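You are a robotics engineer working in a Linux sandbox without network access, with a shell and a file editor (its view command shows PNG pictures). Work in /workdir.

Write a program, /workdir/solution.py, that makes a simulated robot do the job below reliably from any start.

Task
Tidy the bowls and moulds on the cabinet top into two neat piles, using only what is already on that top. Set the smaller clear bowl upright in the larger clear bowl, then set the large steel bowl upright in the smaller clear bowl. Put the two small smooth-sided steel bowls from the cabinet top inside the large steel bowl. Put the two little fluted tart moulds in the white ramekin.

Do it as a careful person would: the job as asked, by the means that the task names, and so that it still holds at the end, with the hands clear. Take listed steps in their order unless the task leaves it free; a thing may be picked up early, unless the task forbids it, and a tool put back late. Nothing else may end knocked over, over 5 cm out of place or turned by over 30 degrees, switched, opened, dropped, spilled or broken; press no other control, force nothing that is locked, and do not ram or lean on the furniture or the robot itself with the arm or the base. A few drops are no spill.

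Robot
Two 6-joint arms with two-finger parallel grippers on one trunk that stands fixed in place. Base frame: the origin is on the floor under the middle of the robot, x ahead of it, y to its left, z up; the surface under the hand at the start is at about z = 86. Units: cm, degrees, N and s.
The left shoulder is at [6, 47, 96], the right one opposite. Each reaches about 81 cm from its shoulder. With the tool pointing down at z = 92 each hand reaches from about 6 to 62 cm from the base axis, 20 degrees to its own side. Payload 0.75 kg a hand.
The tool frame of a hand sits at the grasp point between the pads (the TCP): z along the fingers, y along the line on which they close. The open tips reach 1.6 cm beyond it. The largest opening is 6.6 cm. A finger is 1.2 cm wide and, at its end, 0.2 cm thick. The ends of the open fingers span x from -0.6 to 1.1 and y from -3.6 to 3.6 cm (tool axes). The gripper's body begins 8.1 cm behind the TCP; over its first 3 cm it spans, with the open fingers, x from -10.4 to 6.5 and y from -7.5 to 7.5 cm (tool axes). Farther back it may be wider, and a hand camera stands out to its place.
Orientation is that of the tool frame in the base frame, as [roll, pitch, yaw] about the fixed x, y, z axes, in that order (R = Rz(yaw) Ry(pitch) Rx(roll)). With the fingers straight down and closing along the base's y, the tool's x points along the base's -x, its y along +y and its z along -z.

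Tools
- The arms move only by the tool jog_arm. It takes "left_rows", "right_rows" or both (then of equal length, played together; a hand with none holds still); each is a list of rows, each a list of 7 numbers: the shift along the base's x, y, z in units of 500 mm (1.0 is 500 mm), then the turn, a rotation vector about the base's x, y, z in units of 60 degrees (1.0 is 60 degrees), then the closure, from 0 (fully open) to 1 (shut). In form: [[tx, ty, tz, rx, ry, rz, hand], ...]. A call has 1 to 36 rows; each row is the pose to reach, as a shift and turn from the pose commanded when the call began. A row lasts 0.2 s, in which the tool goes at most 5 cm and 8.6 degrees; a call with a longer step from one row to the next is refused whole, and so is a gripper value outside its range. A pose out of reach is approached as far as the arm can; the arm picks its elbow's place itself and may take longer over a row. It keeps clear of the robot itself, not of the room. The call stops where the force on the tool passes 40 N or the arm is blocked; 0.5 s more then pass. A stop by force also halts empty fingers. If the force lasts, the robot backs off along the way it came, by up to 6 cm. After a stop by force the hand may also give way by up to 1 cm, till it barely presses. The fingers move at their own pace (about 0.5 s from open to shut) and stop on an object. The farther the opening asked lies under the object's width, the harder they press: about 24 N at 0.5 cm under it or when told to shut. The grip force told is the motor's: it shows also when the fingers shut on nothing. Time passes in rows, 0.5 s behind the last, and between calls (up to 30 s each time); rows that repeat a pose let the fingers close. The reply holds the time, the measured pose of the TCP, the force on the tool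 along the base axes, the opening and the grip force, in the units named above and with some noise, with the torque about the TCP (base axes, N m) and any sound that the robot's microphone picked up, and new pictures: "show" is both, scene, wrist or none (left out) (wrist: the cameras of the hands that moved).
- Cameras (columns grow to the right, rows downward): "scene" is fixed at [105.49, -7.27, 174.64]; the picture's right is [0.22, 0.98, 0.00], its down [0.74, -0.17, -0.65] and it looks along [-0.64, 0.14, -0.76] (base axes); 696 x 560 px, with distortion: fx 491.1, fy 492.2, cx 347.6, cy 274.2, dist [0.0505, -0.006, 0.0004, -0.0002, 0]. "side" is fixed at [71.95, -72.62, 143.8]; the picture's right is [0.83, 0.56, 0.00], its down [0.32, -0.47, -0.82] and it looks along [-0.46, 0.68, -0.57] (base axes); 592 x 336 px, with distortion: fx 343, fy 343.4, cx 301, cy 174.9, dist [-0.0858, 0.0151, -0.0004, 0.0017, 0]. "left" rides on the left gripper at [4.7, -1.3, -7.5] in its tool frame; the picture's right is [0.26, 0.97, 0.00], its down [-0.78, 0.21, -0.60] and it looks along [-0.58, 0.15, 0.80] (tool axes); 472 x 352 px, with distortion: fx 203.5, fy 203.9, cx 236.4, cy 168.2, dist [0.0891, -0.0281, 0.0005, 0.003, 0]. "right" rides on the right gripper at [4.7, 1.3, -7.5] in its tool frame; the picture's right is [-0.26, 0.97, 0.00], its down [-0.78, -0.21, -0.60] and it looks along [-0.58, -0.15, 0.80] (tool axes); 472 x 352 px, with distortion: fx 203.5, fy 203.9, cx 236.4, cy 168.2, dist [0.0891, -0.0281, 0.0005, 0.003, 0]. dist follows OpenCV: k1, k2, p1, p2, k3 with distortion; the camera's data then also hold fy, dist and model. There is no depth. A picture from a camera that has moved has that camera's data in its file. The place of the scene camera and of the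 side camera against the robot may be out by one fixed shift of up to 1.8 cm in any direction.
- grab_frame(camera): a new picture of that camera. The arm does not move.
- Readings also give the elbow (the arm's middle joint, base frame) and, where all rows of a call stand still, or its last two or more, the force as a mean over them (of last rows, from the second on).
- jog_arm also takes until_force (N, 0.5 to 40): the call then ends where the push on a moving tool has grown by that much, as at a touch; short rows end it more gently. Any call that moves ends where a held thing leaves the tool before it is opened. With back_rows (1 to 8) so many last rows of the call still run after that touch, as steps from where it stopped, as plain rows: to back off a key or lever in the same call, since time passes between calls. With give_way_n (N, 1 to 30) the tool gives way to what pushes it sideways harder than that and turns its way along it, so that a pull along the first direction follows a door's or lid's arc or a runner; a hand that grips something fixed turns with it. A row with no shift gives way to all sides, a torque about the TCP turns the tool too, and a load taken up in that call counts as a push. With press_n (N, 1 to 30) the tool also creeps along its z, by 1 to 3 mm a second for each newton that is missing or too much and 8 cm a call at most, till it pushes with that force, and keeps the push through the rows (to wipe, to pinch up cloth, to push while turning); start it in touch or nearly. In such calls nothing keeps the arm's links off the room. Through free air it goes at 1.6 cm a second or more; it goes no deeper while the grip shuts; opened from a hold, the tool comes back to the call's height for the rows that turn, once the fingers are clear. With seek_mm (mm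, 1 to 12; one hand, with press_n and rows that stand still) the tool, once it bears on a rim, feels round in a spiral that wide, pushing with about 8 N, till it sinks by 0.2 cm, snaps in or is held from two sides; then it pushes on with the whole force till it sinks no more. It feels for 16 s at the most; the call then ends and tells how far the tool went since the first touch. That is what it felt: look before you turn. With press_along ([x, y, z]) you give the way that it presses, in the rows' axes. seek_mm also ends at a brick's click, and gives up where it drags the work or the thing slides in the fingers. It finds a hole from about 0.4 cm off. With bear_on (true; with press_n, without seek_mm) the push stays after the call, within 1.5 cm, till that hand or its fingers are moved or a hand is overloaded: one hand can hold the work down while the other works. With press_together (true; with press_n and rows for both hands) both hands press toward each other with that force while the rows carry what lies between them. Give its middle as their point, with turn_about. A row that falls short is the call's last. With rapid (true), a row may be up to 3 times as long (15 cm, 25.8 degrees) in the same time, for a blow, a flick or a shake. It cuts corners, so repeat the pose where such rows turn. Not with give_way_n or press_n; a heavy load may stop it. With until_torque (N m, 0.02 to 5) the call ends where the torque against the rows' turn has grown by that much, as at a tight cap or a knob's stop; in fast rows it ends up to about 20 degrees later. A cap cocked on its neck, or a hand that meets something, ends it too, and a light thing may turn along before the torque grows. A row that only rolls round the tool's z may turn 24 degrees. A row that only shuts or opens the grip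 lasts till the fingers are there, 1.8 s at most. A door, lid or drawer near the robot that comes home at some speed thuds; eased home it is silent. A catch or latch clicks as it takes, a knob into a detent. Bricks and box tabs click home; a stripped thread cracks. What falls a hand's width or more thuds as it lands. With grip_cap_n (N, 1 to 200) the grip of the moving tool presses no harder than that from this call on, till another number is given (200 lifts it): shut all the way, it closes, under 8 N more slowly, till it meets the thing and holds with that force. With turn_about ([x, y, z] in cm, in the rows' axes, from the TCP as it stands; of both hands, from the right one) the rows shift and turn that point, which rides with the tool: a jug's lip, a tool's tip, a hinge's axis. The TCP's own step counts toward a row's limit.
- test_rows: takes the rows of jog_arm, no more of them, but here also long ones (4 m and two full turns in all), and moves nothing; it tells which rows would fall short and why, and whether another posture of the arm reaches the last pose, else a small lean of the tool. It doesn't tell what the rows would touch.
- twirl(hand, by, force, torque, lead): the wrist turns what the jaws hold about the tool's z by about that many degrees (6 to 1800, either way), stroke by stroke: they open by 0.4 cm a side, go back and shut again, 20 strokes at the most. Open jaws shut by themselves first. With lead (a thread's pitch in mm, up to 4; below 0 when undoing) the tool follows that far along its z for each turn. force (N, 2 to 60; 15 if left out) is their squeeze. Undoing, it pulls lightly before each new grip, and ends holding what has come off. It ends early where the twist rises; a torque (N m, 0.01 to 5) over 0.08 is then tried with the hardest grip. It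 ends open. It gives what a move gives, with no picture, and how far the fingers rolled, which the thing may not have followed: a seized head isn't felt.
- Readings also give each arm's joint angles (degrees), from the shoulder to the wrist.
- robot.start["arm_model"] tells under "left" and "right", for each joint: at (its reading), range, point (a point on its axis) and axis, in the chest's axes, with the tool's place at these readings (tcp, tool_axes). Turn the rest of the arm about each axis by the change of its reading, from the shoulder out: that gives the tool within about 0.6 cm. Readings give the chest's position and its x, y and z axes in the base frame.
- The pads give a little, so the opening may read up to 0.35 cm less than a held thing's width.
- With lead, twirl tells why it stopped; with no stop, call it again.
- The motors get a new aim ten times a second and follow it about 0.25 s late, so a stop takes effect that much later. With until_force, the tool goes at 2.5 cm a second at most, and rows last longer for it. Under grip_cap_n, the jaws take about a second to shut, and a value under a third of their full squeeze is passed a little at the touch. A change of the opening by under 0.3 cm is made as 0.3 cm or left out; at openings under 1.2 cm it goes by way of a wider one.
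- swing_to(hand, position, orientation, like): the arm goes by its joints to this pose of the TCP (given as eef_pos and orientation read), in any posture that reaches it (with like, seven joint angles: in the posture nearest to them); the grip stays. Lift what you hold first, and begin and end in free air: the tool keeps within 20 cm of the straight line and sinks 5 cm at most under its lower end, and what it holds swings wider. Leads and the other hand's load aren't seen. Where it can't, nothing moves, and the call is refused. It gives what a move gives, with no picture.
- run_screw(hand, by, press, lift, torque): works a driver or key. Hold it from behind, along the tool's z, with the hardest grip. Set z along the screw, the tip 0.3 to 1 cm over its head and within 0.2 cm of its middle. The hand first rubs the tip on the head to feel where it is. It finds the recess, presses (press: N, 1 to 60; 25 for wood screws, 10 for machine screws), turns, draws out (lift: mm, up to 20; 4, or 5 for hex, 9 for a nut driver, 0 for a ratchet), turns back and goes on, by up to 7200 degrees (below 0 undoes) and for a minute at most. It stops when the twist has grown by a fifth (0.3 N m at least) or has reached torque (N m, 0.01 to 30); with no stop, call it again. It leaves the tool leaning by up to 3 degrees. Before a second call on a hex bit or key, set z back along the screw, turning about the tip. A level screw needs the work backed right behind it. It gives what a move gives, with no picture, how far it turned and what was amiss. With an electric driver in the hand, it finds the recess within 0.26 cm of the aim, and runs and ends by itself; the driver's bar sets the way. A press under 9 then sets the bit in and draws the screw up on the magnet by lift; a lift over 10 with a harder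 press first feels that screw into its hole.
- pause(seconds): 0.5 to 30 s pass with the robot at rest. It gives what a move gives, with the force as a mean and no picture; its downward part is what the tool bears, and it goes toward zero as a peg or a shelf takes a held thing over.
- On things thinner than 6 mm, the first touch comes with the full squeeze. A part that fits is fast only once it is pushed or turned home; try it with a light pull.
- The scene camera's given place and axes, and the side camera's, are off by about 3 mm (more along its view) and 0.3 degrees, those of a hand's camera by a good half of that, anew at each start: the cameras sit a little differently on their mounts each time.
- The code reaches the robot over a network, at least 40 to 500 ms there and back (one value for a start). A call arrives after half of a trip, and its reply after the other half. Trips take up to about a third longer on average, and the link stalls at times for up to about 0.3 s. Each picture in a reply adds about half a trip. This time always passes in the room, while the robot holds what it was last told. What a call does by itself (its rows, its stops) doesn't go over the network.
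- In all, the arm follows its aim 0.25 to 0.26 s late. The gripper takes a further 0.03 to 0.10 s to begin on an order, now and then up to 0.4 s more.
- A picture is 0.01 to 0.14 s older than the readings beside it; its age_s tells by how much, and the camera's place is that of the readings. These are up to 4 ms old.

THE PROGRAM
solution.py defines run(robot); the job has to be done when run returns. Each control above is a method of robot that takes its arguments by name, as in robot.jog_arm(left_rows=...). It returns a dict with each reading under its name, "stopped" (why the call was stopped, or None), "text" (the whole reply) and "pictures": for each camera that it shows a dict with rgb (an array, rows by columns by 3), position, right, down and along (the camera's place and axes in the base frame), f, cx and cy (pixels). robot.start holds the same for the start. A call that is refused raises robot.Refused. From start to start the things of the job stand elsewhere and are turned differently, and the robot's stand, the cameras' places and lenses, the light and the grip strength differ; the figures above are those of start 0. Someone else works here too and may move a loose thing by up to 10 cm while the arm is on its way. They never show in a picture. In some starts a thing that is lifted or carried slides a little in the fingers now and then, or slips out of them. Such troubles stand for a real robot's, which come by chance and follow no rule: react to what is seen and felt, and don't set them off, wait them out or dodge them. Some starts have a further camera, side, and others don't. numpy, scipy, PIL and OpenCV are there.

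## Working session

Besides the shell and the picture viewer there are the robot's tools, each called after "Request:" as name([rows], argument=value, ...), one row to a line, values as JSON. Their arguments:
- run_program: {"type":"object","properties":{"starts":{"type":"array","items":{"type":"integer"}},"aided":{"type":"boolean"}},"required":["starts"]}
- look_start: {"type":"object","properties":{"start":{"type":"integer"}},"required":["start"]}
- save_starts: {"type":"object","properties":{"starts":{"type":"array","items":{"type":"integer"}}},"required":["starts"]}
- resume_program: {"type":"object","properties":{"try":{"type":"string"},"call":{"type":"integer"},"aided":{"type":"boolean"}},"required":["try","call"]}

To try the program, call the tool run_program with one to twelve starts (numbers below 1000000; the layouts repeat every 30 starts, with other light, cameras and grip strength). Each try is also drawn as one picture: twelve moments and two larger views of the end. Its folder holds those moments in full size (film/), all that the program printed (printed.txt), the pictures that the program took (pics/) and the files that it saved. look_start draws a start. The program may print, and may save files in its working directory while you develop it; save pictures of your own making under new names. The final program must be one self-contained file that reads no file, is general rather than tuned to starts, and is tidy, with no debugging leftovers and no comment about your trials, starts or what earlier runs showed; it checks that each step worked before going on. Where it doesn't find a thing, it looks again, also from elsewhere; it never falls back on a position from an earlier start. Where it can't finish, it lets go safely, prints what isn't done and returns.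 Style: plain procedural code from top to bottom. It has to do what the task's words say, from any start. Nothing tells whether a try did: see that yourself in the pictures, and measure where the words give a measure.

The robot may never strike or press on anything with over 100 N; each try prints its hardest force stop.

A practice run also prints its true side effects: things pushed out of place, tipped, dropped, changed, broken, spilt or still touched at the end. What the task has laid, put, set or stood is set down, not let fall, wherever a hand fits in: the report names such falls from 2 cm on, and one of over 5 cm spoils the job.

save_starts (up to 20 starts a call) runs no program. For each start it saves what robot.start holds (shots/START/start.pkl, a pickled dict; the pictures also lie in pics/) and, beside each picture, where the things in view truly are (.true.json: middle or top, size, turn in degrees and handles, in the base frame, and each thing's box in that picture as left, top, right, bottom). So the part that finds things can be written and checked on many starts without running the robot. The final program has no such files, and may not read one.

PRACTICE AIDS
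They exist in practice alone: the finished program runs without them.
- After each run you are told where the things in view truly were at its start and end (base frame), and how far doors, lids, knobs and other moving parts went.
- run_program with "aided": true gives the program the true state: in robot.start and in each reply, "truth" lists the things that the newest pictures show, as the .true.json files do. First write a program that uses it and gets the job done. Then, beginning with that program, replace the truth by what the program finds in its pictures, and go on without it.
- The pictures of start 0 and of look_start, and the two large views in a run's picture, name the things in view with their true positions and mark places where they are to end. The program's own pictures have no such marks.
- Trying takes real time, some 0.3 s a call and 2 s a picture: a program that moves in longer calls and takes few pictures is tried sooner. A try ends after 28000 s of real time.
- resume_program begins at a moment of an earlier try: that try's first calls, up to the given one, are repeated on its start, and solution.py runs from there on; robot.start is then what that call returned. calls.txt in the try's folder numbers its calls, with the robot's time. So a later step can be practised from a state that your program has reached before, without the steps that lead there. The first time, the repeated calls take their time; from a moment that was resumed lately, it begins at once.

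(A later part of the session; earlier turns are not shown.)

View /workdir/v/m0.png

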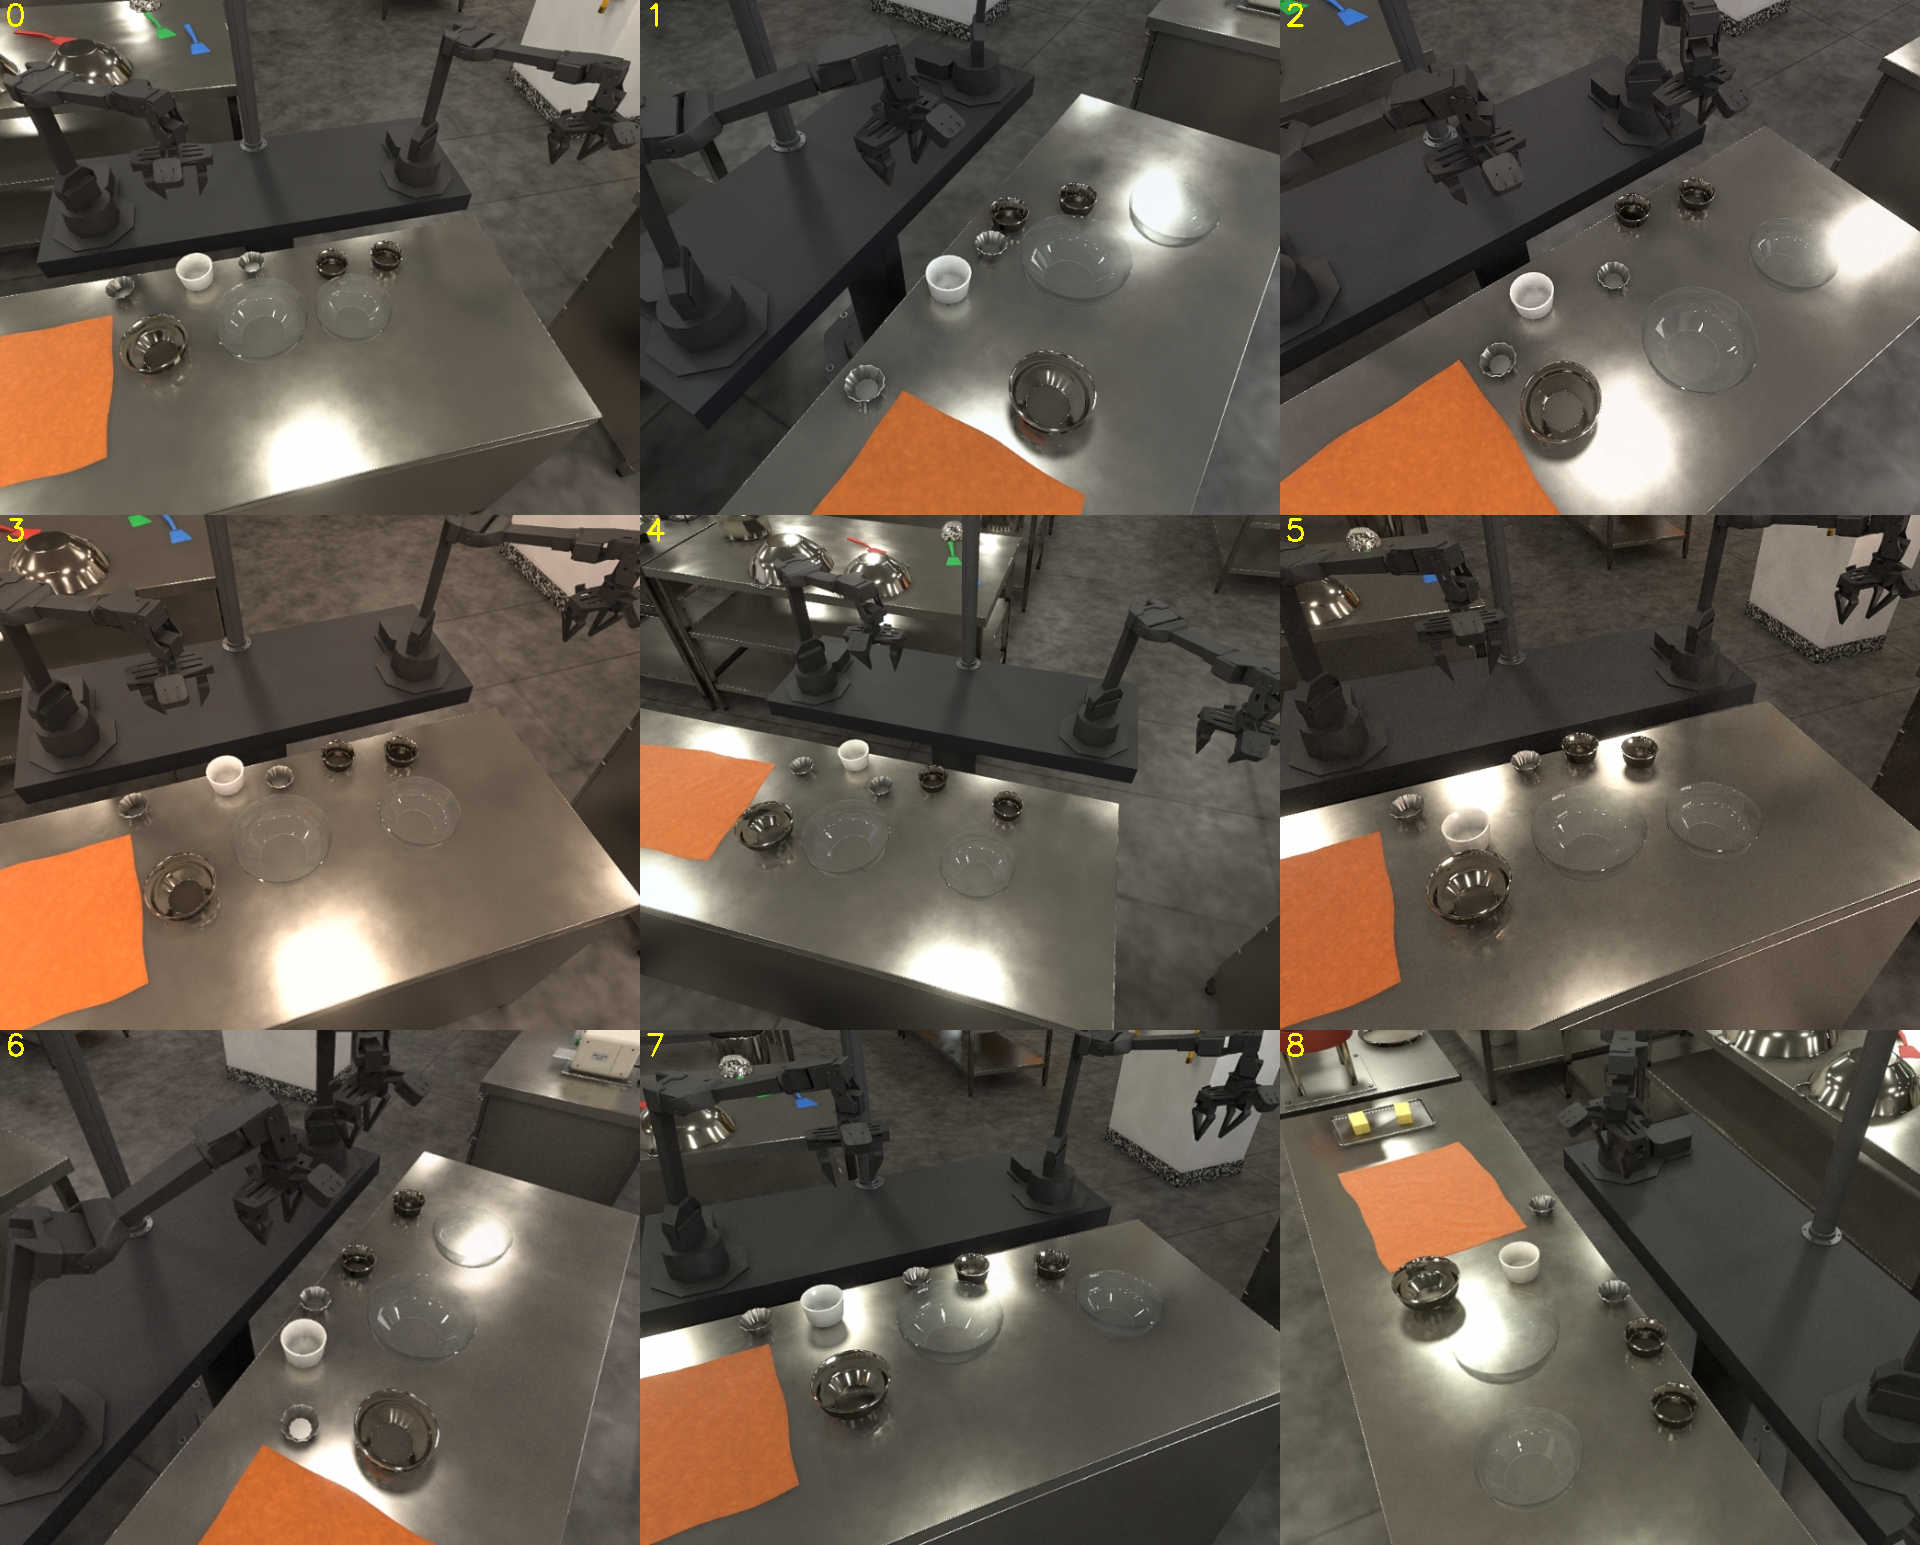

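```bash
cd /workdir; python3 -c "
import pickle, cv2, numpy as np
ims=[]
for s in range(0,12):
    d=pickle.load(open(f'shots/{s}/start.pkl','rb'))
    im=d['pictures']['side']['rgb'][:,:,::-1].copy()
    print(s,im.shape,d['pictures']['side']['position'],d['pictures']['side']['f'])
    cv2.putText(im,str(s),(5,25),0,1,(0,255,255),2)
    ims.append(im)
cv2.imwrite(f'v/side.png',np.vstack([np.hstack(ims[i*3:i*3+3]) for i in range(4)]))
d=pickle.load(open(f'shots/12/start.pkl','rb'))
cv2.imwrite('v/z.png',cv2.resize(d['pictures']['scene']['rgb'][200:450,80:580,::-1],None,fx=3,fy=3,interpolation=cv2.INTER_CUBIC))
ims=[]
for s in range(0,12):
    d=pickle.load(open(f'shots/{s}/start.pkl','rb'))
    im=d['pictures']['right']['rgb'][:,:,::-1].copy()
    cv2.putText(im,str(s),(5,25),0,1,(0,255,255),2)
    ims.append(im)
cv2.imwrite(f'v/right.png',np.vstack([np.hstack(ims[i*4:i*4+4]) for i in range(3)]))
"
```

```text
0 (336, 592, 3) [ 71.95 -72.62 143.8 ] 343.0
1 (336, 592, 3) [-49.7  -83.07 134.27] 431.0
2 (336, 592, 3) [ 48.13  95.78 129.46] 402.6
3 (336, 592, 3) [ 77.42 -67.99 144.35] 353.5
4 (336, 592, 3) [106.57 -64.11 135.85] 378.3
5 (336, 592, 3) [112.88 -96.44 131.06] 431.0
6 (336, 592, 3) [138.43 -49.42 145.13] 431.0
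7 (336, 592, 3) [ 78.53 -76.08 133.76] 390.8
8 (336, 592, 3) [114.39 -49.73 137.94] 424.4
9 (336, 592, 3) [ -3.23 -74.89 118.35] 424.8
10 (336, 592, 3) [156.48 -32.7  156.64] 431.0
11 (336, 592, 3) [ 90.33 -63.96 134.19] 383.3
```

View /workdir/v/side.png

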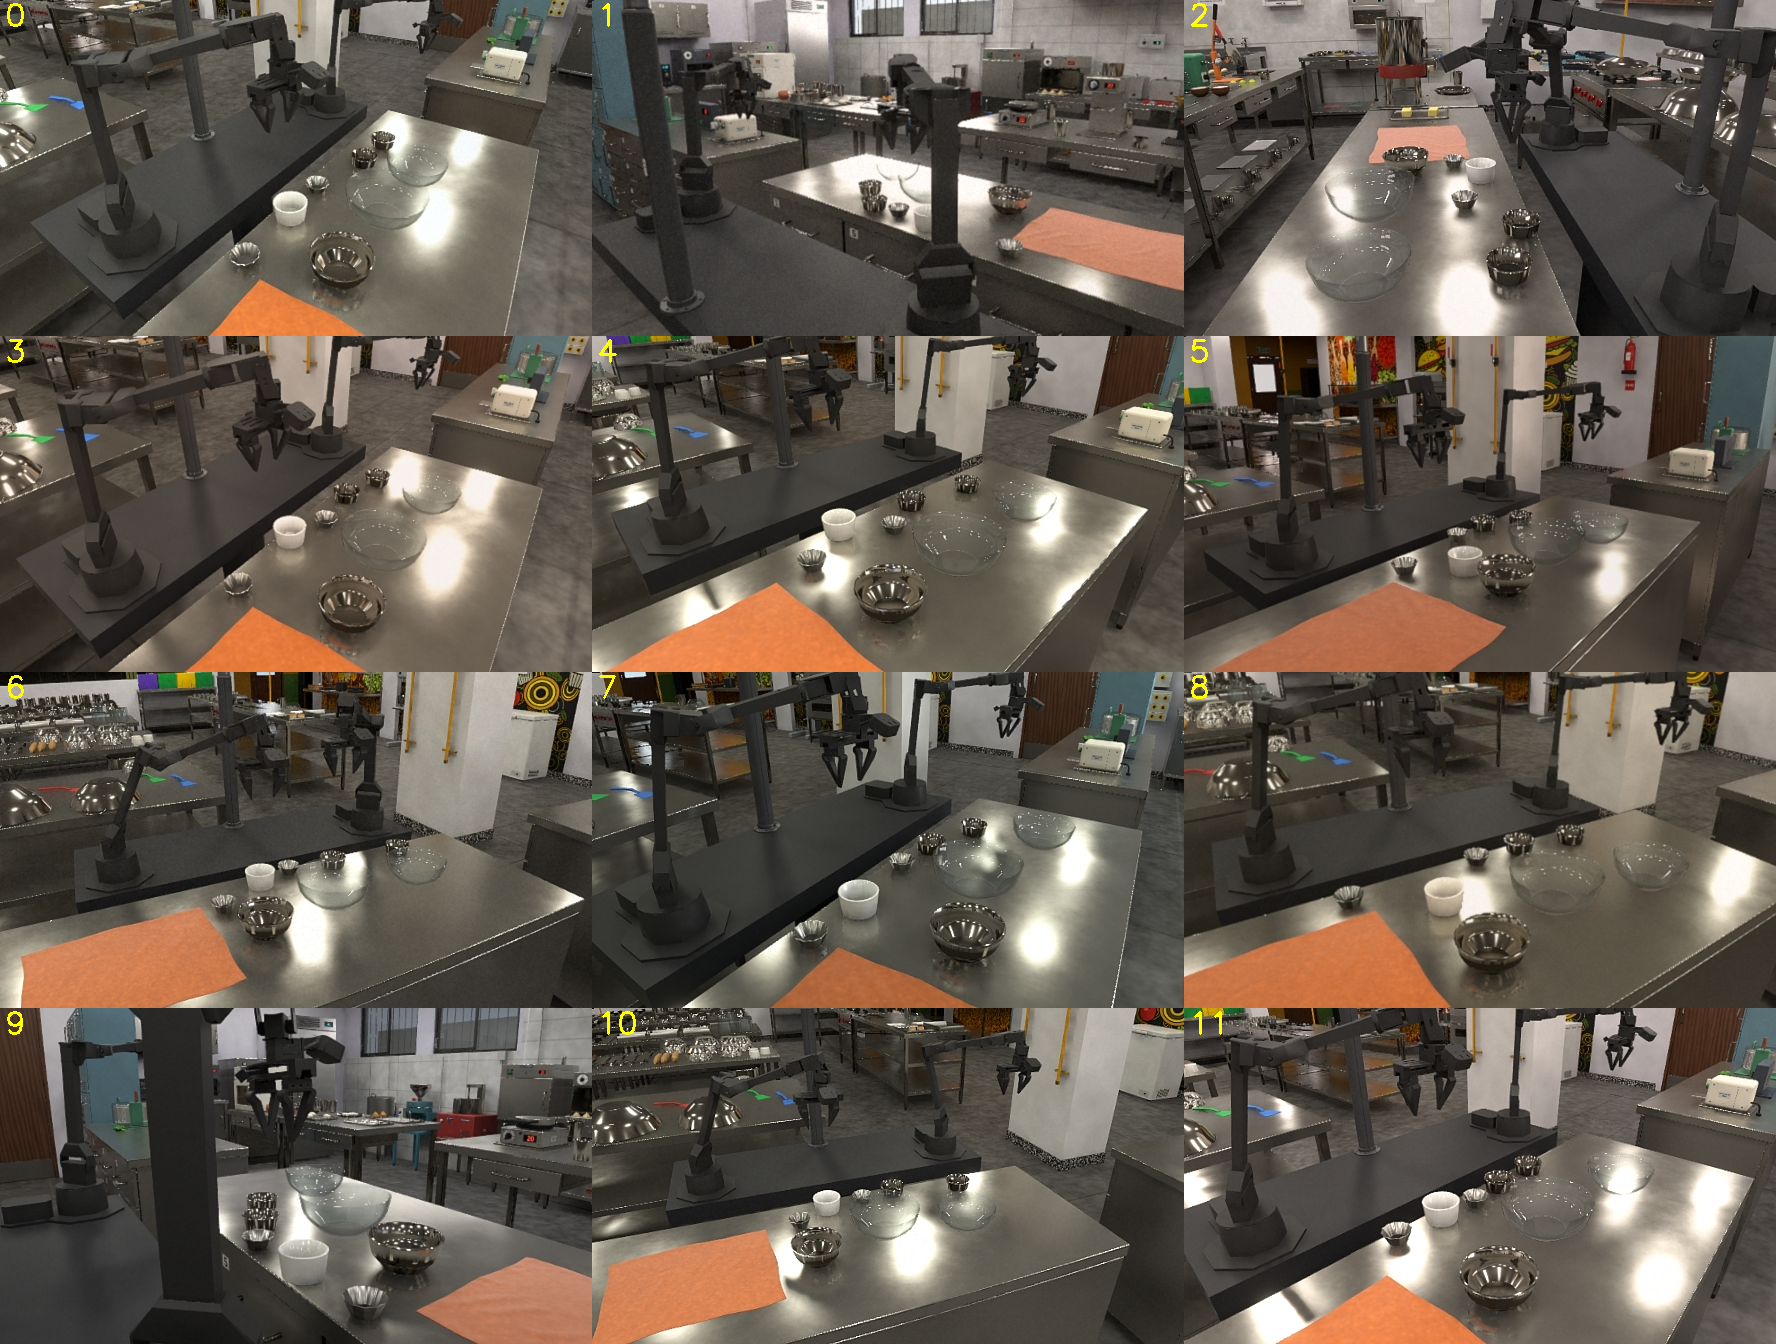

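View /workdir/v/z.png

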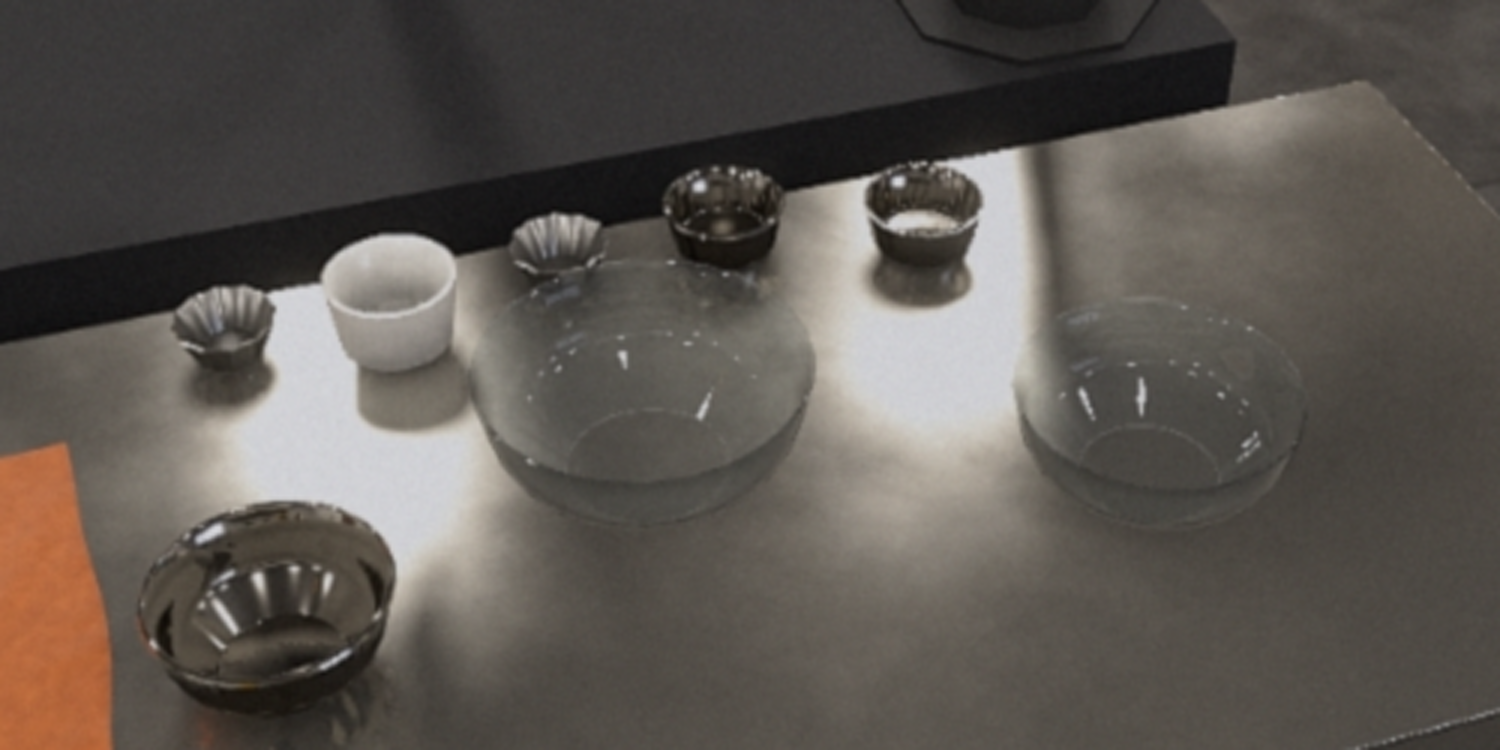

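View /workdir/v/right.png

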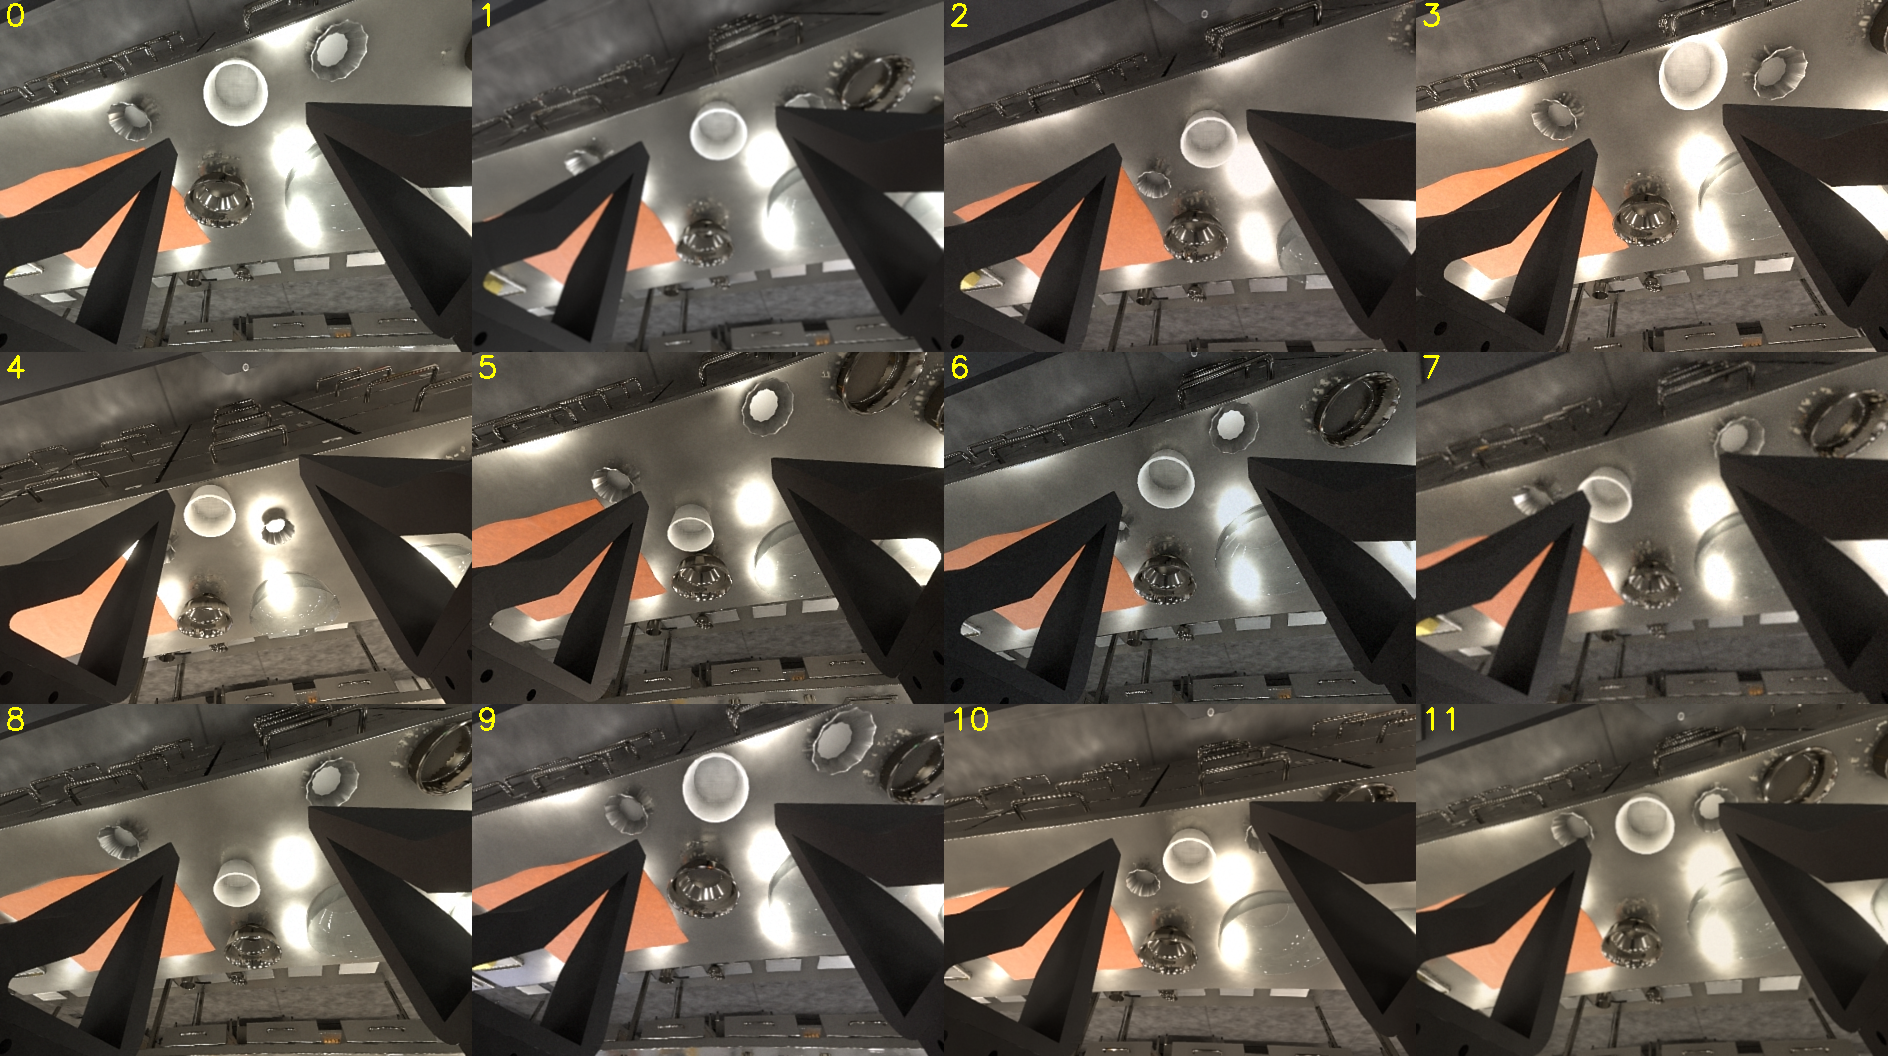

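```bash
cd /workdir; cat > reach.py <<'E'
import json, numpy as np, glob
SL=np.array([6,47]);SR=np.array([6,-47])
def truth(s):
    T={}
    for f in glob.glob(f'shots/{s}/pics/*.true.json'):
        for t in json.load(open(f))['things']:
            if 'centre' in t and 'size' in t: T[(t['name'],t['size'][0],tuple(t['centre']))]=t
    return sorted(T.values(),key=lambda t:(t['name'],t['size'][0],t['centre'][1]))
if __name__=='__main__':
  names=set()
  for s in range(30):
    o=[]
    for t in truth(s):
        names.add((t['name'],tuple(t['size'])))
        if t['name'] not in('clear bowl','issue bowl','ramekin','small steel bowl','tart mould'): continue
        c=np.array(t['centre'][:2])
        o.append(f"{t['name'][:2]}{t['size'][0]:.0f} {np.linalg.norm(c-SL):.0f}/{np.linalg.norm(c-SR):.0f}")
    print(s,' | '.join(o))
  print(sorted(names))
E
python3 reach.py
cat > solution.py <<'E'
import numpy as np, pickle, os, time, sys
from scipy.spatial.transform import Rotation as Rot
LOG=[]
def pose(r,side):
    return np.array(r[side+'_eef_pos']), Rot.from_euler('xyz',r[side+'_orientation'],degrees=True).as_matrix()
def move(robot,r,side,p,R,cl,show=None,step=3.0,hold=1,**kw):
    p0,R0=pose(r,side)
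    dp=np.array(p)-p0; rv=np.degrees(Rot.from_matrix(R@R0.T).as_rotvec())
    n=int(max(1,np.ceil(np.linalg.norm(dp)/step),np.ceil(np.linalg.norm(rv)/7)))
    rows=[list(dp*k/n/50)+list(rv*k/n/60)+[cl] for k in list(range(1,n+1))+[n]*hold]
    a={side+'_rows':rows}
    if show:a['show']=show
    r=robot.jog_arm(**a,**kw)
    p1,R1=pose(r,side)
    print(side,'err',np.round(p1-p,2),np.round(np.degrees(Rot.from_matrix(R1@R.T).as_rotvec()),1),'F',r[side+'_ft_force'],r['stopped'],r['clock'],r[side+'_opening'],r[side+'_joint angles'])
    LOG.append(r)
    return r
def tool(az,tilt,flip=1):
    a=np.radians(az);t=np.radians(tilt)
    u=np.array([np.cos(a),np.sin(a),0])
    z=u*np.sin(t)+np.array([0,0,-np.cos(t)])
    y=flip*(u*np.cos(t)+np.array([0,0,np.sin(t)]))
    return np.column_stack([np.cross(y,z),y,z])
def run(robot):
    print(os.getcwd(),os.listdir('.'),os.path.exists('/workdir/reach.py'),sys.version)
    r=robot.start
    print(r.keys()); print(r['truth'])
    D=np.diag([-1.,1,-1])
    r=move(robot,r,'right',[30,-20,108],D,0,show='wrist')
    print(r['text']); print(r.keys())
    r=move(robot,r,'right',[30,-20,108],D,0.5,show='wrist',hold=4)
    r=move(robot,r,'right',[30,-20,108],D,1,show='both',hold=4)
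    print(r['pictures'].keys())
    r=move(robot,r,'right',[36,-37,95],D,0.0,show='wrist')
    for k in range(3): r=move(robot,r,'right',[36,-37,95],D,0.0)
    r=move(robot,r,'right',[36,-20,98],D,0.0,show='wrist')
    r=move(robot,r,'right',[36,-7,97],D,0.0,show='wrist')
    r=move(robot,r,'right',[44,-31,100],tool(21,20,1),0.5,show='both')
    r=move(robot,r,'right',[44,-14,102],tool(40,30,1),0.5,show='wrist')
    r=move(robot,r,'right',[30,-30,110],tool(40,10,1),0.5)
    r=move(robot,r,'left',[36,40,110],D,0.0,show='wrist')
    r=move(robot,r,'left',[40,26,96],D,0.0,show='wrist')
    r=move(robot,r,'left',[45,19,101],tool(-35,25,-1),0.5,show='both')
    g=robot.grab_frame(camera='scene'); print(g.keys(), g['text'])
    t=robot.test_rows(left_rows=[[0.5,-0.3,0,0,0,0,0]]); print(t)
    pickle.dump(LOG,open('log.pkl','wb'))
E
```

```text
0 cl17 59/77 | cl20 72/62 | is13 89/50 | ra8 73/39 | sm8 48/67 | sm8 39/80 | ta6 89/30 | ta6 61/48
1 cl17 70/91 | cl20 74/67 | is13 97/63 | ra8 74/44 | sm8 56/61 | sm8 56/76 | ta6 96/34 | ta6 64/55
2 cl17 57/102 | cl20 69/82 | is13 81/62 | ra8 63/51 | sm8 36/74 | sm8 33/90 | ta6 77/48 | ta6 54/67
3 cl17 55/87 | cl20 71/65 | is13 89/56 | ra8 65/44 | sm8 43/67 | sm8 36/82 | ta6 85/32 | ta6 57/55
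4 cl17 63/92 | is13 97/64 | ra8 73/43 | sm8 54/63 | sm8 43/83 | ta6 87/43 | ta6 68/57
5 cl17 66/87 | cl20 75/68 | is13 92/60 | ra8 83/49 | sm8 51/57 | sm8 46/70 | ta6 87/34 | ta6 62/46
6 cl17 50/91 | cl20 64/69 | is13 84/60 | ra8 66/47 | sm8 44/67 | sm8 31/90 | ta6 81/44 | ta6 54/54
7 cl17 56/95 | cl20 68/65 | is13 88/59 | ra8 76/38 | sm8 47/64 | sm8 39/82 | ta6 88/31 | ta6 57/52
8 cl17 59/95 | cl20 67/73 | is13 88/67 | ra8 75/51 | sm8 43/66 | sm8 36/81 | ta6 85/32 | ta6 54/54
9 cl17 64/89 | cl20 72/62 | is13 87/48 | ra8 74/37 | sm8 54/60 | sm8 50/73 | ta6 87/30 | ta6 59/49
10 cl17 61/93 | cl20 68/72 | is13 88/65 | ra8 67/51 | sm8 47/68 | sm8 38/90 | ta6 78/49 | ta6 56/59
11 cl17 55/90 | cl20 68/65 | is13 89/57 | ra8 67/43 | sm8 50/59 | sm8 39/71 | ta6 78/33 | ta6 59/51
12 cl17 59/97 | cl20 64/69 | is13 87/62 | ra8 64/49 | sm8 43/66 | sm8 37/80 | ta6 72/40 | ta6 52/56
13 cl17 67/95 | cl20 69/70 | is13 82/56 | ra8 67/49 | sm8 44/75 | sm8 35/87 | ta6 83/36 | ta6 53/65
14 cl17 54/86 | cl20 68/65 | is13 81/53 | ra8 74/37 | sm8 48/65 | sm8 36/81 | ta6 88/33 | ta6 55/53
15 cl17 71/94 | cl20 71/69 | is13 91/64 | ra8 84/49 | sm8 52/64 | sm8 36/83 | ta6 81/37 | ta6 62/56
16 cl17 51/92 | cl20 69/72 | is13 82/56 | ra8 63/47 | sm8 44/68 | sm8 35/79 | ta6 74/40 | ta6 53/59
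17 cl17 57/84 | cl20 70/65 | is13 90/59 | ra8 71/42 | sm8 52/59 | sm8 42/70 | ta6 85/47 | ta6 63/52
18 cl17 63/97 | cl20 64/69 | is13 85/60 | ra8 64/48 | sm8 47/66 | sm8 40/80 | ta6 74/38 | ta6 54/54
19 cl17 63/87 | cl20 68/65 | is13 87/56 | ra8 65/44 | sm8 47/62 | sm8 34/87 | ta6 81/40 | ta6 56/53
20 cl17 58/102 | cl20 70/82 | is13 82/61 | ra8 59/61 | sm8 38/74 | sm8 31/87 | ta6 73/42 | ta6 50/59
21 cl17 65/86 | cl20 79/70 | is13 93/59 | ra8 77/47 | sm8 57/59 | sm8 45/80 | ta6 95/33 | ta6 66/49
22 cl17 53/91 | cl20 69/74 | is13 86/65 | ra8 65/45 | sm8 40/74 | sm8 31/86 | ta6 74/48 | ta6 56/55
23 cl17 61/92 | cl20 64/69 | is13 80/59 | ra8 60/52 | sm8 33/79 | sm8 35/92 | ta6 72/38 | ta6 49/65
24 cl17 56/85 | cl20 68/65 | is13 82/54 | ra8 69/40 | sm8 49/63 | sm8 40/73 | ta6 82/38 | ta6 56/52
25 cl17 54/84 | cl20 71/69 | is13 91/61 | ra8 68/42 | sm8 49/60 | sm8 38/74 | ta6 82/43 | ta6 56/50
26 cl17 62/90 | cl20 68/65 | is13 81/51 | ra8 75/38 | sm8 39/72 | sm8 32/83 | ta6 94/30 | ta6 57/51
27 cl17 56/88 | cl20 70/67 | is13 87/56 | ra8 76/37 | sm8 40/75 | sm8 36/86 | ta6 89/28 | ta6 57/51
28 cl17 49/92 | cl20 65/75 | is13 86/65 | ra8 78/37 | sm8 41/71 | sm8 31/84 | ta6 91/29 | ta6 57/53
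29 cl17 53/92 | cl20 70/76 | is13 88/61 | ra8 74/52 | sm8 48/61 | sm8 35/76 | ta6 78/37 | ta6 59/48
[('clear bowl', (17.0, 17.0, 6.9)), ('clear bowl', (20.0, 20.0, 8.1)), ('issue bowl', (13.0, 13.0, 6.1)), ('ramekin', (8.0, 8.2, 5.0)), ('small steel bowl', (7.6, 7.8, 3.4)), ('tart mould', (6.4, 5.5, 2.7))]
```

Request:
run_program(starts=[0], aided=true)

```text
start 0: the program ran to its end; ended at 32 s after 17 calls; force stops 0; side effects: none; picture: runs/003_start0/film.png
truly, at the start (base frame, cm): clear bowl middle [54.0, 13.0, 89.4], turned 90.0 degrees; glass bowl top [53.0, -7.0, 86.4], turned 90.0 degrees; issue bowl middle [52.9, -29.1, 89.0], turned 111.0 degrees; glass bowl top [54.0, 13.0, 86.4], turned 90.0 degrees; small steel bowl middle [38.5, 11.9, 87.7], turned -70.0 degrees; store bowl top [52.9, -29.1, 86.4], turned 111.0 degrees; small steel bowl middle [38.5, 26.1, 87.7], turned -171.0 degrees; tart mould middle [33.5, -7.1, 87.4], turned 136.0 degrees; ramekin top [34.1, -20.4, 86.4], turned 107.0 degrees; tart mould middle [34.5, -37.7, 87.4], turned 106.0 degrees; ramekin middle [34.0, -20.2, 88.5], turned 107.0 degrees; clear bowl middle [53.0, -7.0, 90.0], turned 90.0 degrees; baking cabinet drawer five middle [44.9, -9.0, 71.1], slid to 0.0 (shut 0.0, open 36.8)
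truly, at the end (base frame, cm): clear bowl middle [54.0, 13.0, 89.4], turned 90.0 degrees; glass bowl top [53.0, -7.0, 86.4], turned 90.0 degrees; issue bowl middle [52.9, -29.1, 89.0], turned 111.0 degrees; glass bowl top [54.0, 13.0, 86.4], turned 90.0 degrees; small steel bowl middle [38.5, 11.9, 87.7], turned -70.0 degrees; store bowl top [52.9, -29.1, 86.4], turned 111.0 degrees; small steel bowl middle [38.5, 26.1, 87.7], turned -171.0 degrees; tart mould middle [33.5, -7.1, 87.4], turned 136.0 degrees; ramekin top [34.1, -20.4, 86.4], turned 107.0 degrees; tart mould middle [34.5, -37.7, 87.4], turned 106.0 degrees; ramekin middle [34.0, -20.2, 88.5], turned 107.0 degrees; clear bowl middle [53.0, -7.0, 90.0], turned 90.0 degrees
truly, parts that move: baking cabinet drawer five slides from 0 (shut) to 368 (open) mm: 0 at the start, 0 to 0 on the way, 0 at the end; baking cabinet drawer nine slides from 0 (shut) to 368 (open) mm: 0 at the start, 0 to 0 on the way, 0 at the end; baking cabinet drawer one slides from 0 (shut) to 368 (open) mm: 0 at the start, 0 to 0 on the way, 0 at the end
one 18.4 3.31 [24.3, 0.6, 0.0, 104.7, -1.8, 56.5, 93.7]
right err [-0.27 -0.88  0.86] [ 0.7 -0.8 -0.5] F [-10.8, -9.8, -2.7] None 20.7 3.31 [40.6, 7.2, 0.0, 92.5, -0.7, 49.2, 91.4]
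right err [ 0.57  0.81 -0.13] [0.1 0.2 0.2] F [10.5, 8.5, 4.6] None 23.3 3.31 [35.2, -16.7, 0.0, 100.8, 1.1, 86.1, 85.1]
left err [-0.29  0.11  0.08] [ 0.9  0.3 -0. ] F [-9.7, 3.9, -8.5] None 26.2 6.6 [13.6, -9.6, 0.0, 92.9, -0.8, 97.2, 13.5]
left err [-0.09  0.2   0.06] [ 0.7 -0.1  0. ] F [-13.0, 9.2, -1.8] None 28.6 6.6 [31.9, 10.0, 0.0, 96.4, -0.7, 73.9, 32.0]
left err [ 0.29 -0.08 -1.38] [1.5 0.8 0.4] F [1.9, 0.6, -3.7] None 31.5 3.31 [36.1, 10.0, 0.0, 92.6, -1.5, 53.9, 91.9]
dict_keys(['stopped', 'text', 'taken', 'truth', 'pictures']) taken
{'stopped': None, 'text': 'left hand would fall short: row 1 (row 1: the arm is stretched; short by 13.0 cm and 0.0 degrees; no clear posture reaches the last pose from here)', 'left hand would fall short': 'row 1 (row 1: the arm is stretched; short by 13.0 cm and 0.0 degrees; no clear posture reaches the last pose from here)', 'truth': [{'name': 'clear bowl', 'centre': [54.0, 13.0, 89.4], 'size': [17.0, 17.0, 6.9], 'yaw': 90.0, 'tilt': 0, 'foot_top_z': [86.0, 92.9]}, {'name': 'glass bowl', 'top': [53.0, -7.0, 86.4], 'size': [8.1, 8.1], 'yaw': 90.0}, {'name': 'issue bowl', 'centre': [52.9, -29.1, 89.0], 'size': [13.0, 13.0, 6.1], 'yaw': 111.0, 'tilt': 0, 'foot_top_z': [86.0, 92.1]}, {'name': 'glass bowl', 'top': [54.0, 13.0, 86.4], 'size': [7.0, 7.0], 'yaw': 90.0}, {'name': 'small steel bowl', 'centre': [38.5, 11.9, 87.7], 'size': [7.6, 7.8, 3.4], 'yaw': -70.0, 'tilt': 0, 'foot_top_z': [86.0, 89.4]}, {'name': 'store bowl', 'top': [52.9, -29.1, 86.4], 'size': [5.7, 5.7], 'yaw': 111.0}, {'name': 'small steel bowl', 'centre': [38.5, 26.1, 87.7], 'size': [7.6, 7.8, 3.4], 'yaw': -171.0, 'tilt': 0, 'foot_top_z': [86.0, 89.4]}, {'name': 'tart mould', 'centre': [33.5, -7.1, 87.4], 'size': [6.4, 5.5, 2.7], 'yaw': 136.0, 'tilt': 0, 'foot_top_z':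 [86.0, 88.7]}, {'name': 'ramekin', 'top': [34.1, -20.4, 86.4], 'size': [4.9, 4.9], 'yaw': 107.0}, {'name': 'tart mould', 'centre': [34.5, -37.7, 87.4], 'size': [6.4, 5.5, 2.7], 'yaw': 106.0, 'tilt': 0, 'foot_top_z': [86.0, 88.7]}, {'name': 'ramekin', 'centre': [34.0, -20.2, 88.5], 'size': [8.0, 8.2, 5.0], 'yaw': 107.0, 'tilt': 0, 'foot_top_z': [86.0, 91.0]}, {'name': 'clear bowl', 'centre': [53.0, -7.0, 90.0], 'size': [20.0, 20.0, 8.1], 'yaw': 90.0, 'tilt': 0, 'foot_top_z': [86.0, 94.1]}], 'pictures': {}}
```

```bash
cd /workdir; ls runs/003_start0 runs/003_start0/pics runs/003_start0/film; cut -c1-400 runs/003_start0/printed.txt | grep -v "^\[{" | head -70; cat runs/003_start0/calls.txt | cut -c1-200
```

```text
runs/003_start0:
calls.txt
film
film.png
log.pkl
pics
printed.txt
solution.py

runs/003_start0/film:
00_0s.png
01_5s.png
02_5s.png
03_10s.png
04_15s.png
05_18s.png
06_18s.png
07_26s.png
08_31s.png
09_32s.png
10_32s.png
11_32s.png

runs/003_start0/pics:
000_left.json
000_left.png
000_right.json
000_right.png
000_scene.json
000_scene.png
000_side.json
000_side.png
001_right.json
001_right.png
002_right.json
002_right.png
003_right.json
003_right.png
003_scene.json
003_scene.png
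004_right.json
004_right.png
009_right.json
009_right.png
010_right.json
010_right.png
012_right.json
012_right.png
012_scene.json
012_scene.png
013_right.json
013_right.png
015_left.json
015_left.png
017_left.json
017_left.png
018_left.json
018_left.png
018_scene.json
018_scene.png
019_scene.json
019_scene.png
/workdir/runs/003_start0 ['.link', 'solution.py', 'printed.txt', 'pics'] True 3.13.15 (main, Aug  5 2026, 12:25:43) [GCC 15.3.0]
dict_keys(['stopped', 'text', 'clock', 'left_eef_pos', 'left_orientation', 'left_ft_force', 'left_wrist_torque', 'left_opening', 'left_finger_force', 'left_joint angles', 'left_elbow', 'right_eef_pos', 'right_orientation', 'right_ft_force', 'right_wrist_torque', 'right_opening', 'right_finger_force', 'right_joint angles', 'right_elbow', 'chest position', 'chest axes', 'truth', 'pictures', 'arm_mod
right err [ 0.16  0.35 -0.64] [-0.9  0.8  0.1] F [10.0, 14.4, 6.7] None 1.2 6.6 [48.5, 1.9, 0.0, 85.1, 0.1, 94.2, 48.4]
clock: 1.2
left_eef_pos: [36.23, 67.58, 109.34]
left_orientation: [-178.7, -1.7, 179.9]
left_ft_force: [2.3, 0.5, 1.6]
left_wrist_torque: [0.03, 0.13, 0.03]
left_opening: 6.6
left_finger_force: 0.0
left_joint angles: [-34.3, 3.0, 0.0, 80.0, 0.1, 99.1, -34.4]
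left_elbow: [12.19, 51.19, 125.59]
right_eef_pos: [30.16, -19.65, 107.36]
right_orientation: [-179.1, -0.8, -179.9]
right_ft_force: [10.0, 14.4, 6.7]
right_wrist_torque: [-0.4, 0.29, -0.05]
right_opening: 6.6
right_finger_force: 0.1
right_joint angles: [48.5, 1.9, 0.0, 85.1, 0.1, 94.2, 48.4]
right_elbow: [10.61, -41.81, 125.8]
right joints allow a turn about the tool's z of: [120.0, -220.0]
chest position: [0.0, -0.0, 96.0]
chest axes: [[1.0, 0.0, 0.0], [0.0, 1.0, 0.0], [0.0, 0.0, 1.0]]
dict_keys(['stopped', 'text', 'clock', 'left_eef_pos', 'left_orientation', 'left_ft_force', 'left_wrist_torque', 'left_opening', 'left_finger_force', 'left_joint angles', 'left_elbow', 'right_eef_pos', 'right_orientation', 'right_ft_force', 'right_wrist_torque', 'right_opening', 'right_finger_force', 'right_joint angles', 'right_elbow', "right joints allow a turn about the tool's z of", 'chest pos
right err [ 0.02 -0.03  0.01] [-0.   0.1  0.1] F [10.8, 12.5, 6.6] None 3.0 3.31 [48.3, 0.5, 0.0, 85.6, 0.1, 94.0, 48.1]
right err [ 0.03 -0.13  0.  ] [-0.1 -0.1 -0.3] F [9.0, 10.1, 3.9] None 4.8 0.0 [48.3, 0.3, 0.0, 85.9, -0.1, 93.8, 48.5]
dict_keys(['scene', 'right'])
right err [-0.32 -0.17  1.14] [ 1.4 -1.   0.1] F [3.9, 2.0, 6.9] None 7.6 6.6 [17.6, -6.3, 0.0, 116.5, 1.2, 68.5, 17.1]
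right err [-0.03 -0.13  0.18] [ 0.5 -0.4  0.1] F [-1.1, -2.1, 7.2] None 8.8 6.6 [18.0, -4.6, 0.0, 116.6, 0.4, 67.5, 17.7]
right err [-0.1  -0.06 -0.24] [-0.1  0.2  0. ] F [-9.5, -4.0, -1.4] None 9.9 6.6 [18.4, -3.8, 0.0, 116.6, 0.0, 67.6, 18.4]
right err [-0.03 -0.01 -0.14] [-0.2  0.4  0. ] F [-10.6, -5.4, -3.4] None 11.0 6.6 [18.5, -3.7, 0.0, 116.2, 0.0, 68.0, 18.4]
right err [-0.06 -0.05 -0.09] [-0.1 -0.   0. ] F [-10.1, -11.0, -4.7] None 13.1 6.6 [42.0, 10.0, 0.0, 92.8, 0.0, 77.3, 42.0]
right err [ 0.32 -0.13 -0.09] [-0.2 -0.1 -0.2] F [-12.0, -18.1, -5.1] None 15.2 6.6 [52.8, 30.1, 0.0, 63.9, -0.2, 86.1, 52.9]
right err [-0.01  0.58 -0.95] [-1.2  1.4  0.2] F [13.7, 6.8, 1.5] None 18.4 3.31 [24.3, 0.6, 0.0, 104.7, -1.8, 56.5, 93.7]
right err [-0.27 -0.88  0.86] [ 0.7 -0.8 -0.5] F [-10.8, -9.8, -2.7] None 20.7 3.31 [40.6, 7.2, 0.0, 92.5, -0.7, 49.2, 91.4]
right err [ 0.57  0.81 -0.13] [0.1 0.2 0.2] F [10.5, 8.5, 4.6] None 23.3 3.31 [35.2, -16.7, 0.0, 100.8, 1.1, 86.1, 85.1]
left err [-0.29  0.11  0.08] [ 0.9  0.3 -0. ] F [-9.7, 3.9, -8.5] None 26.2 6.6 [13.6, -9.6, 0.0, 92.9, -0.8, 97.2, 13.5]
left err [-0.09  0.2   0.06] [ 0.7 -0.1  0. ] F [-13.0, 9.2, -1.8] None 28.6 6.6 [31.9, 10.0, 0.0, 96.4, -0.7, 73.9, 32.0]
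left err [ 0.29 -0.08 -1.38] [1.5 0.8 0.4] F [1.9, 0.6, -3.7] None 31.5 3.31 [36.1, 10.0, 0.0, 92.6, -1.5, 53.9, 91.9]
dict_keys(['stopped', 'text', 'taken', 'truth', 'pictures']) taken
{'stopped': None, 'text': 'left hand would fall short: row 1 (row 1: the arm is stretched; short by 13.0 cm and 0.0 degrees; no clear posture reaches the last pose from here)', 'left hand would fall short': 'row 1 (row 1: the arm is stretched; short by 13.0 cm and 0.0 degrees; no clear posture reaches the last pose from here)', 'truth': [{'name': 'clear bowl', 'centre': [54.0, 13.0, 89.4], 'size':
1 1.2 s jog_arm
2 3.0 s jog_arm
3 4.8 s jog_arm
4 7.6 s jog_arm
5 8.8 s jog_arm
6 9.9 s jog_arm
7 11.0 s jog_arm
8 13.1 s jog_arm
9 15.2 s jog_arm
10 18.4 s jog_arm
11 20.7 s jog_arm
12 23.3 s jog_arm
13 26.2 s jog_arm
14 28.6 s jog_arm
15 31.5 s jog_arm
16 31.9 s grab_frame
17 32.2 s test_rows
```

```bash
cd /workdir; cat > mont.py <<'E'
import sys, cv2, numpy as np, os
def mont(files,out,cols=3,scale=1.0,labels=None):
    ims=[]
    for i,f in enumerate(files):
        im=cv2.imread(f) if isinstance(f,str) else f
        if scale!=1: im=cv2.resize(im,None,fx=scale,fy=scale,interpolation=cv2.INTER_CUBIC if scale>1 else cv2.INTER_AREA)
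        im=np.ascontiguousarray(im)
        lab=labels[i] if labels else (os.path.basename(f)[:-4] if isinstance(f,str) else '')
        cv2.putText(im,lab,(4,16),0,.5,(0,255,255),1); ims.append(im)
    h=max(i.shape[0] for i in ims); w=max(i.shape[1] for i in ims)
    ims=[cv2.copyMakeBorder(i,0,h-i.shape[0],0,w-i.shape[1],0) for i in ims]
    while len(ims)%cols: ims.append(np.zeros_like(ims[0]))
    cv2.imwrite(out,np.vstack([np.hstack(ims[i:i+cols]) for i in range(0,len(ims),cols)]))
if __name__=='__main__':
    mont(sys.argv[4:],sys.argv[1],int(sys.argv[2]),float(sys.argv[3]))
E
P=runs/003_start0/pics; python3 mont.py v/a.png 3 1.3 $P/002_right.png $P/003_right.png $P/004_right.png $P/009_right.png $P/010_right.png $P/012_right.png $P/013_right.png $P/017_left.png $P/018_left.png
```

```text
(no output)
```

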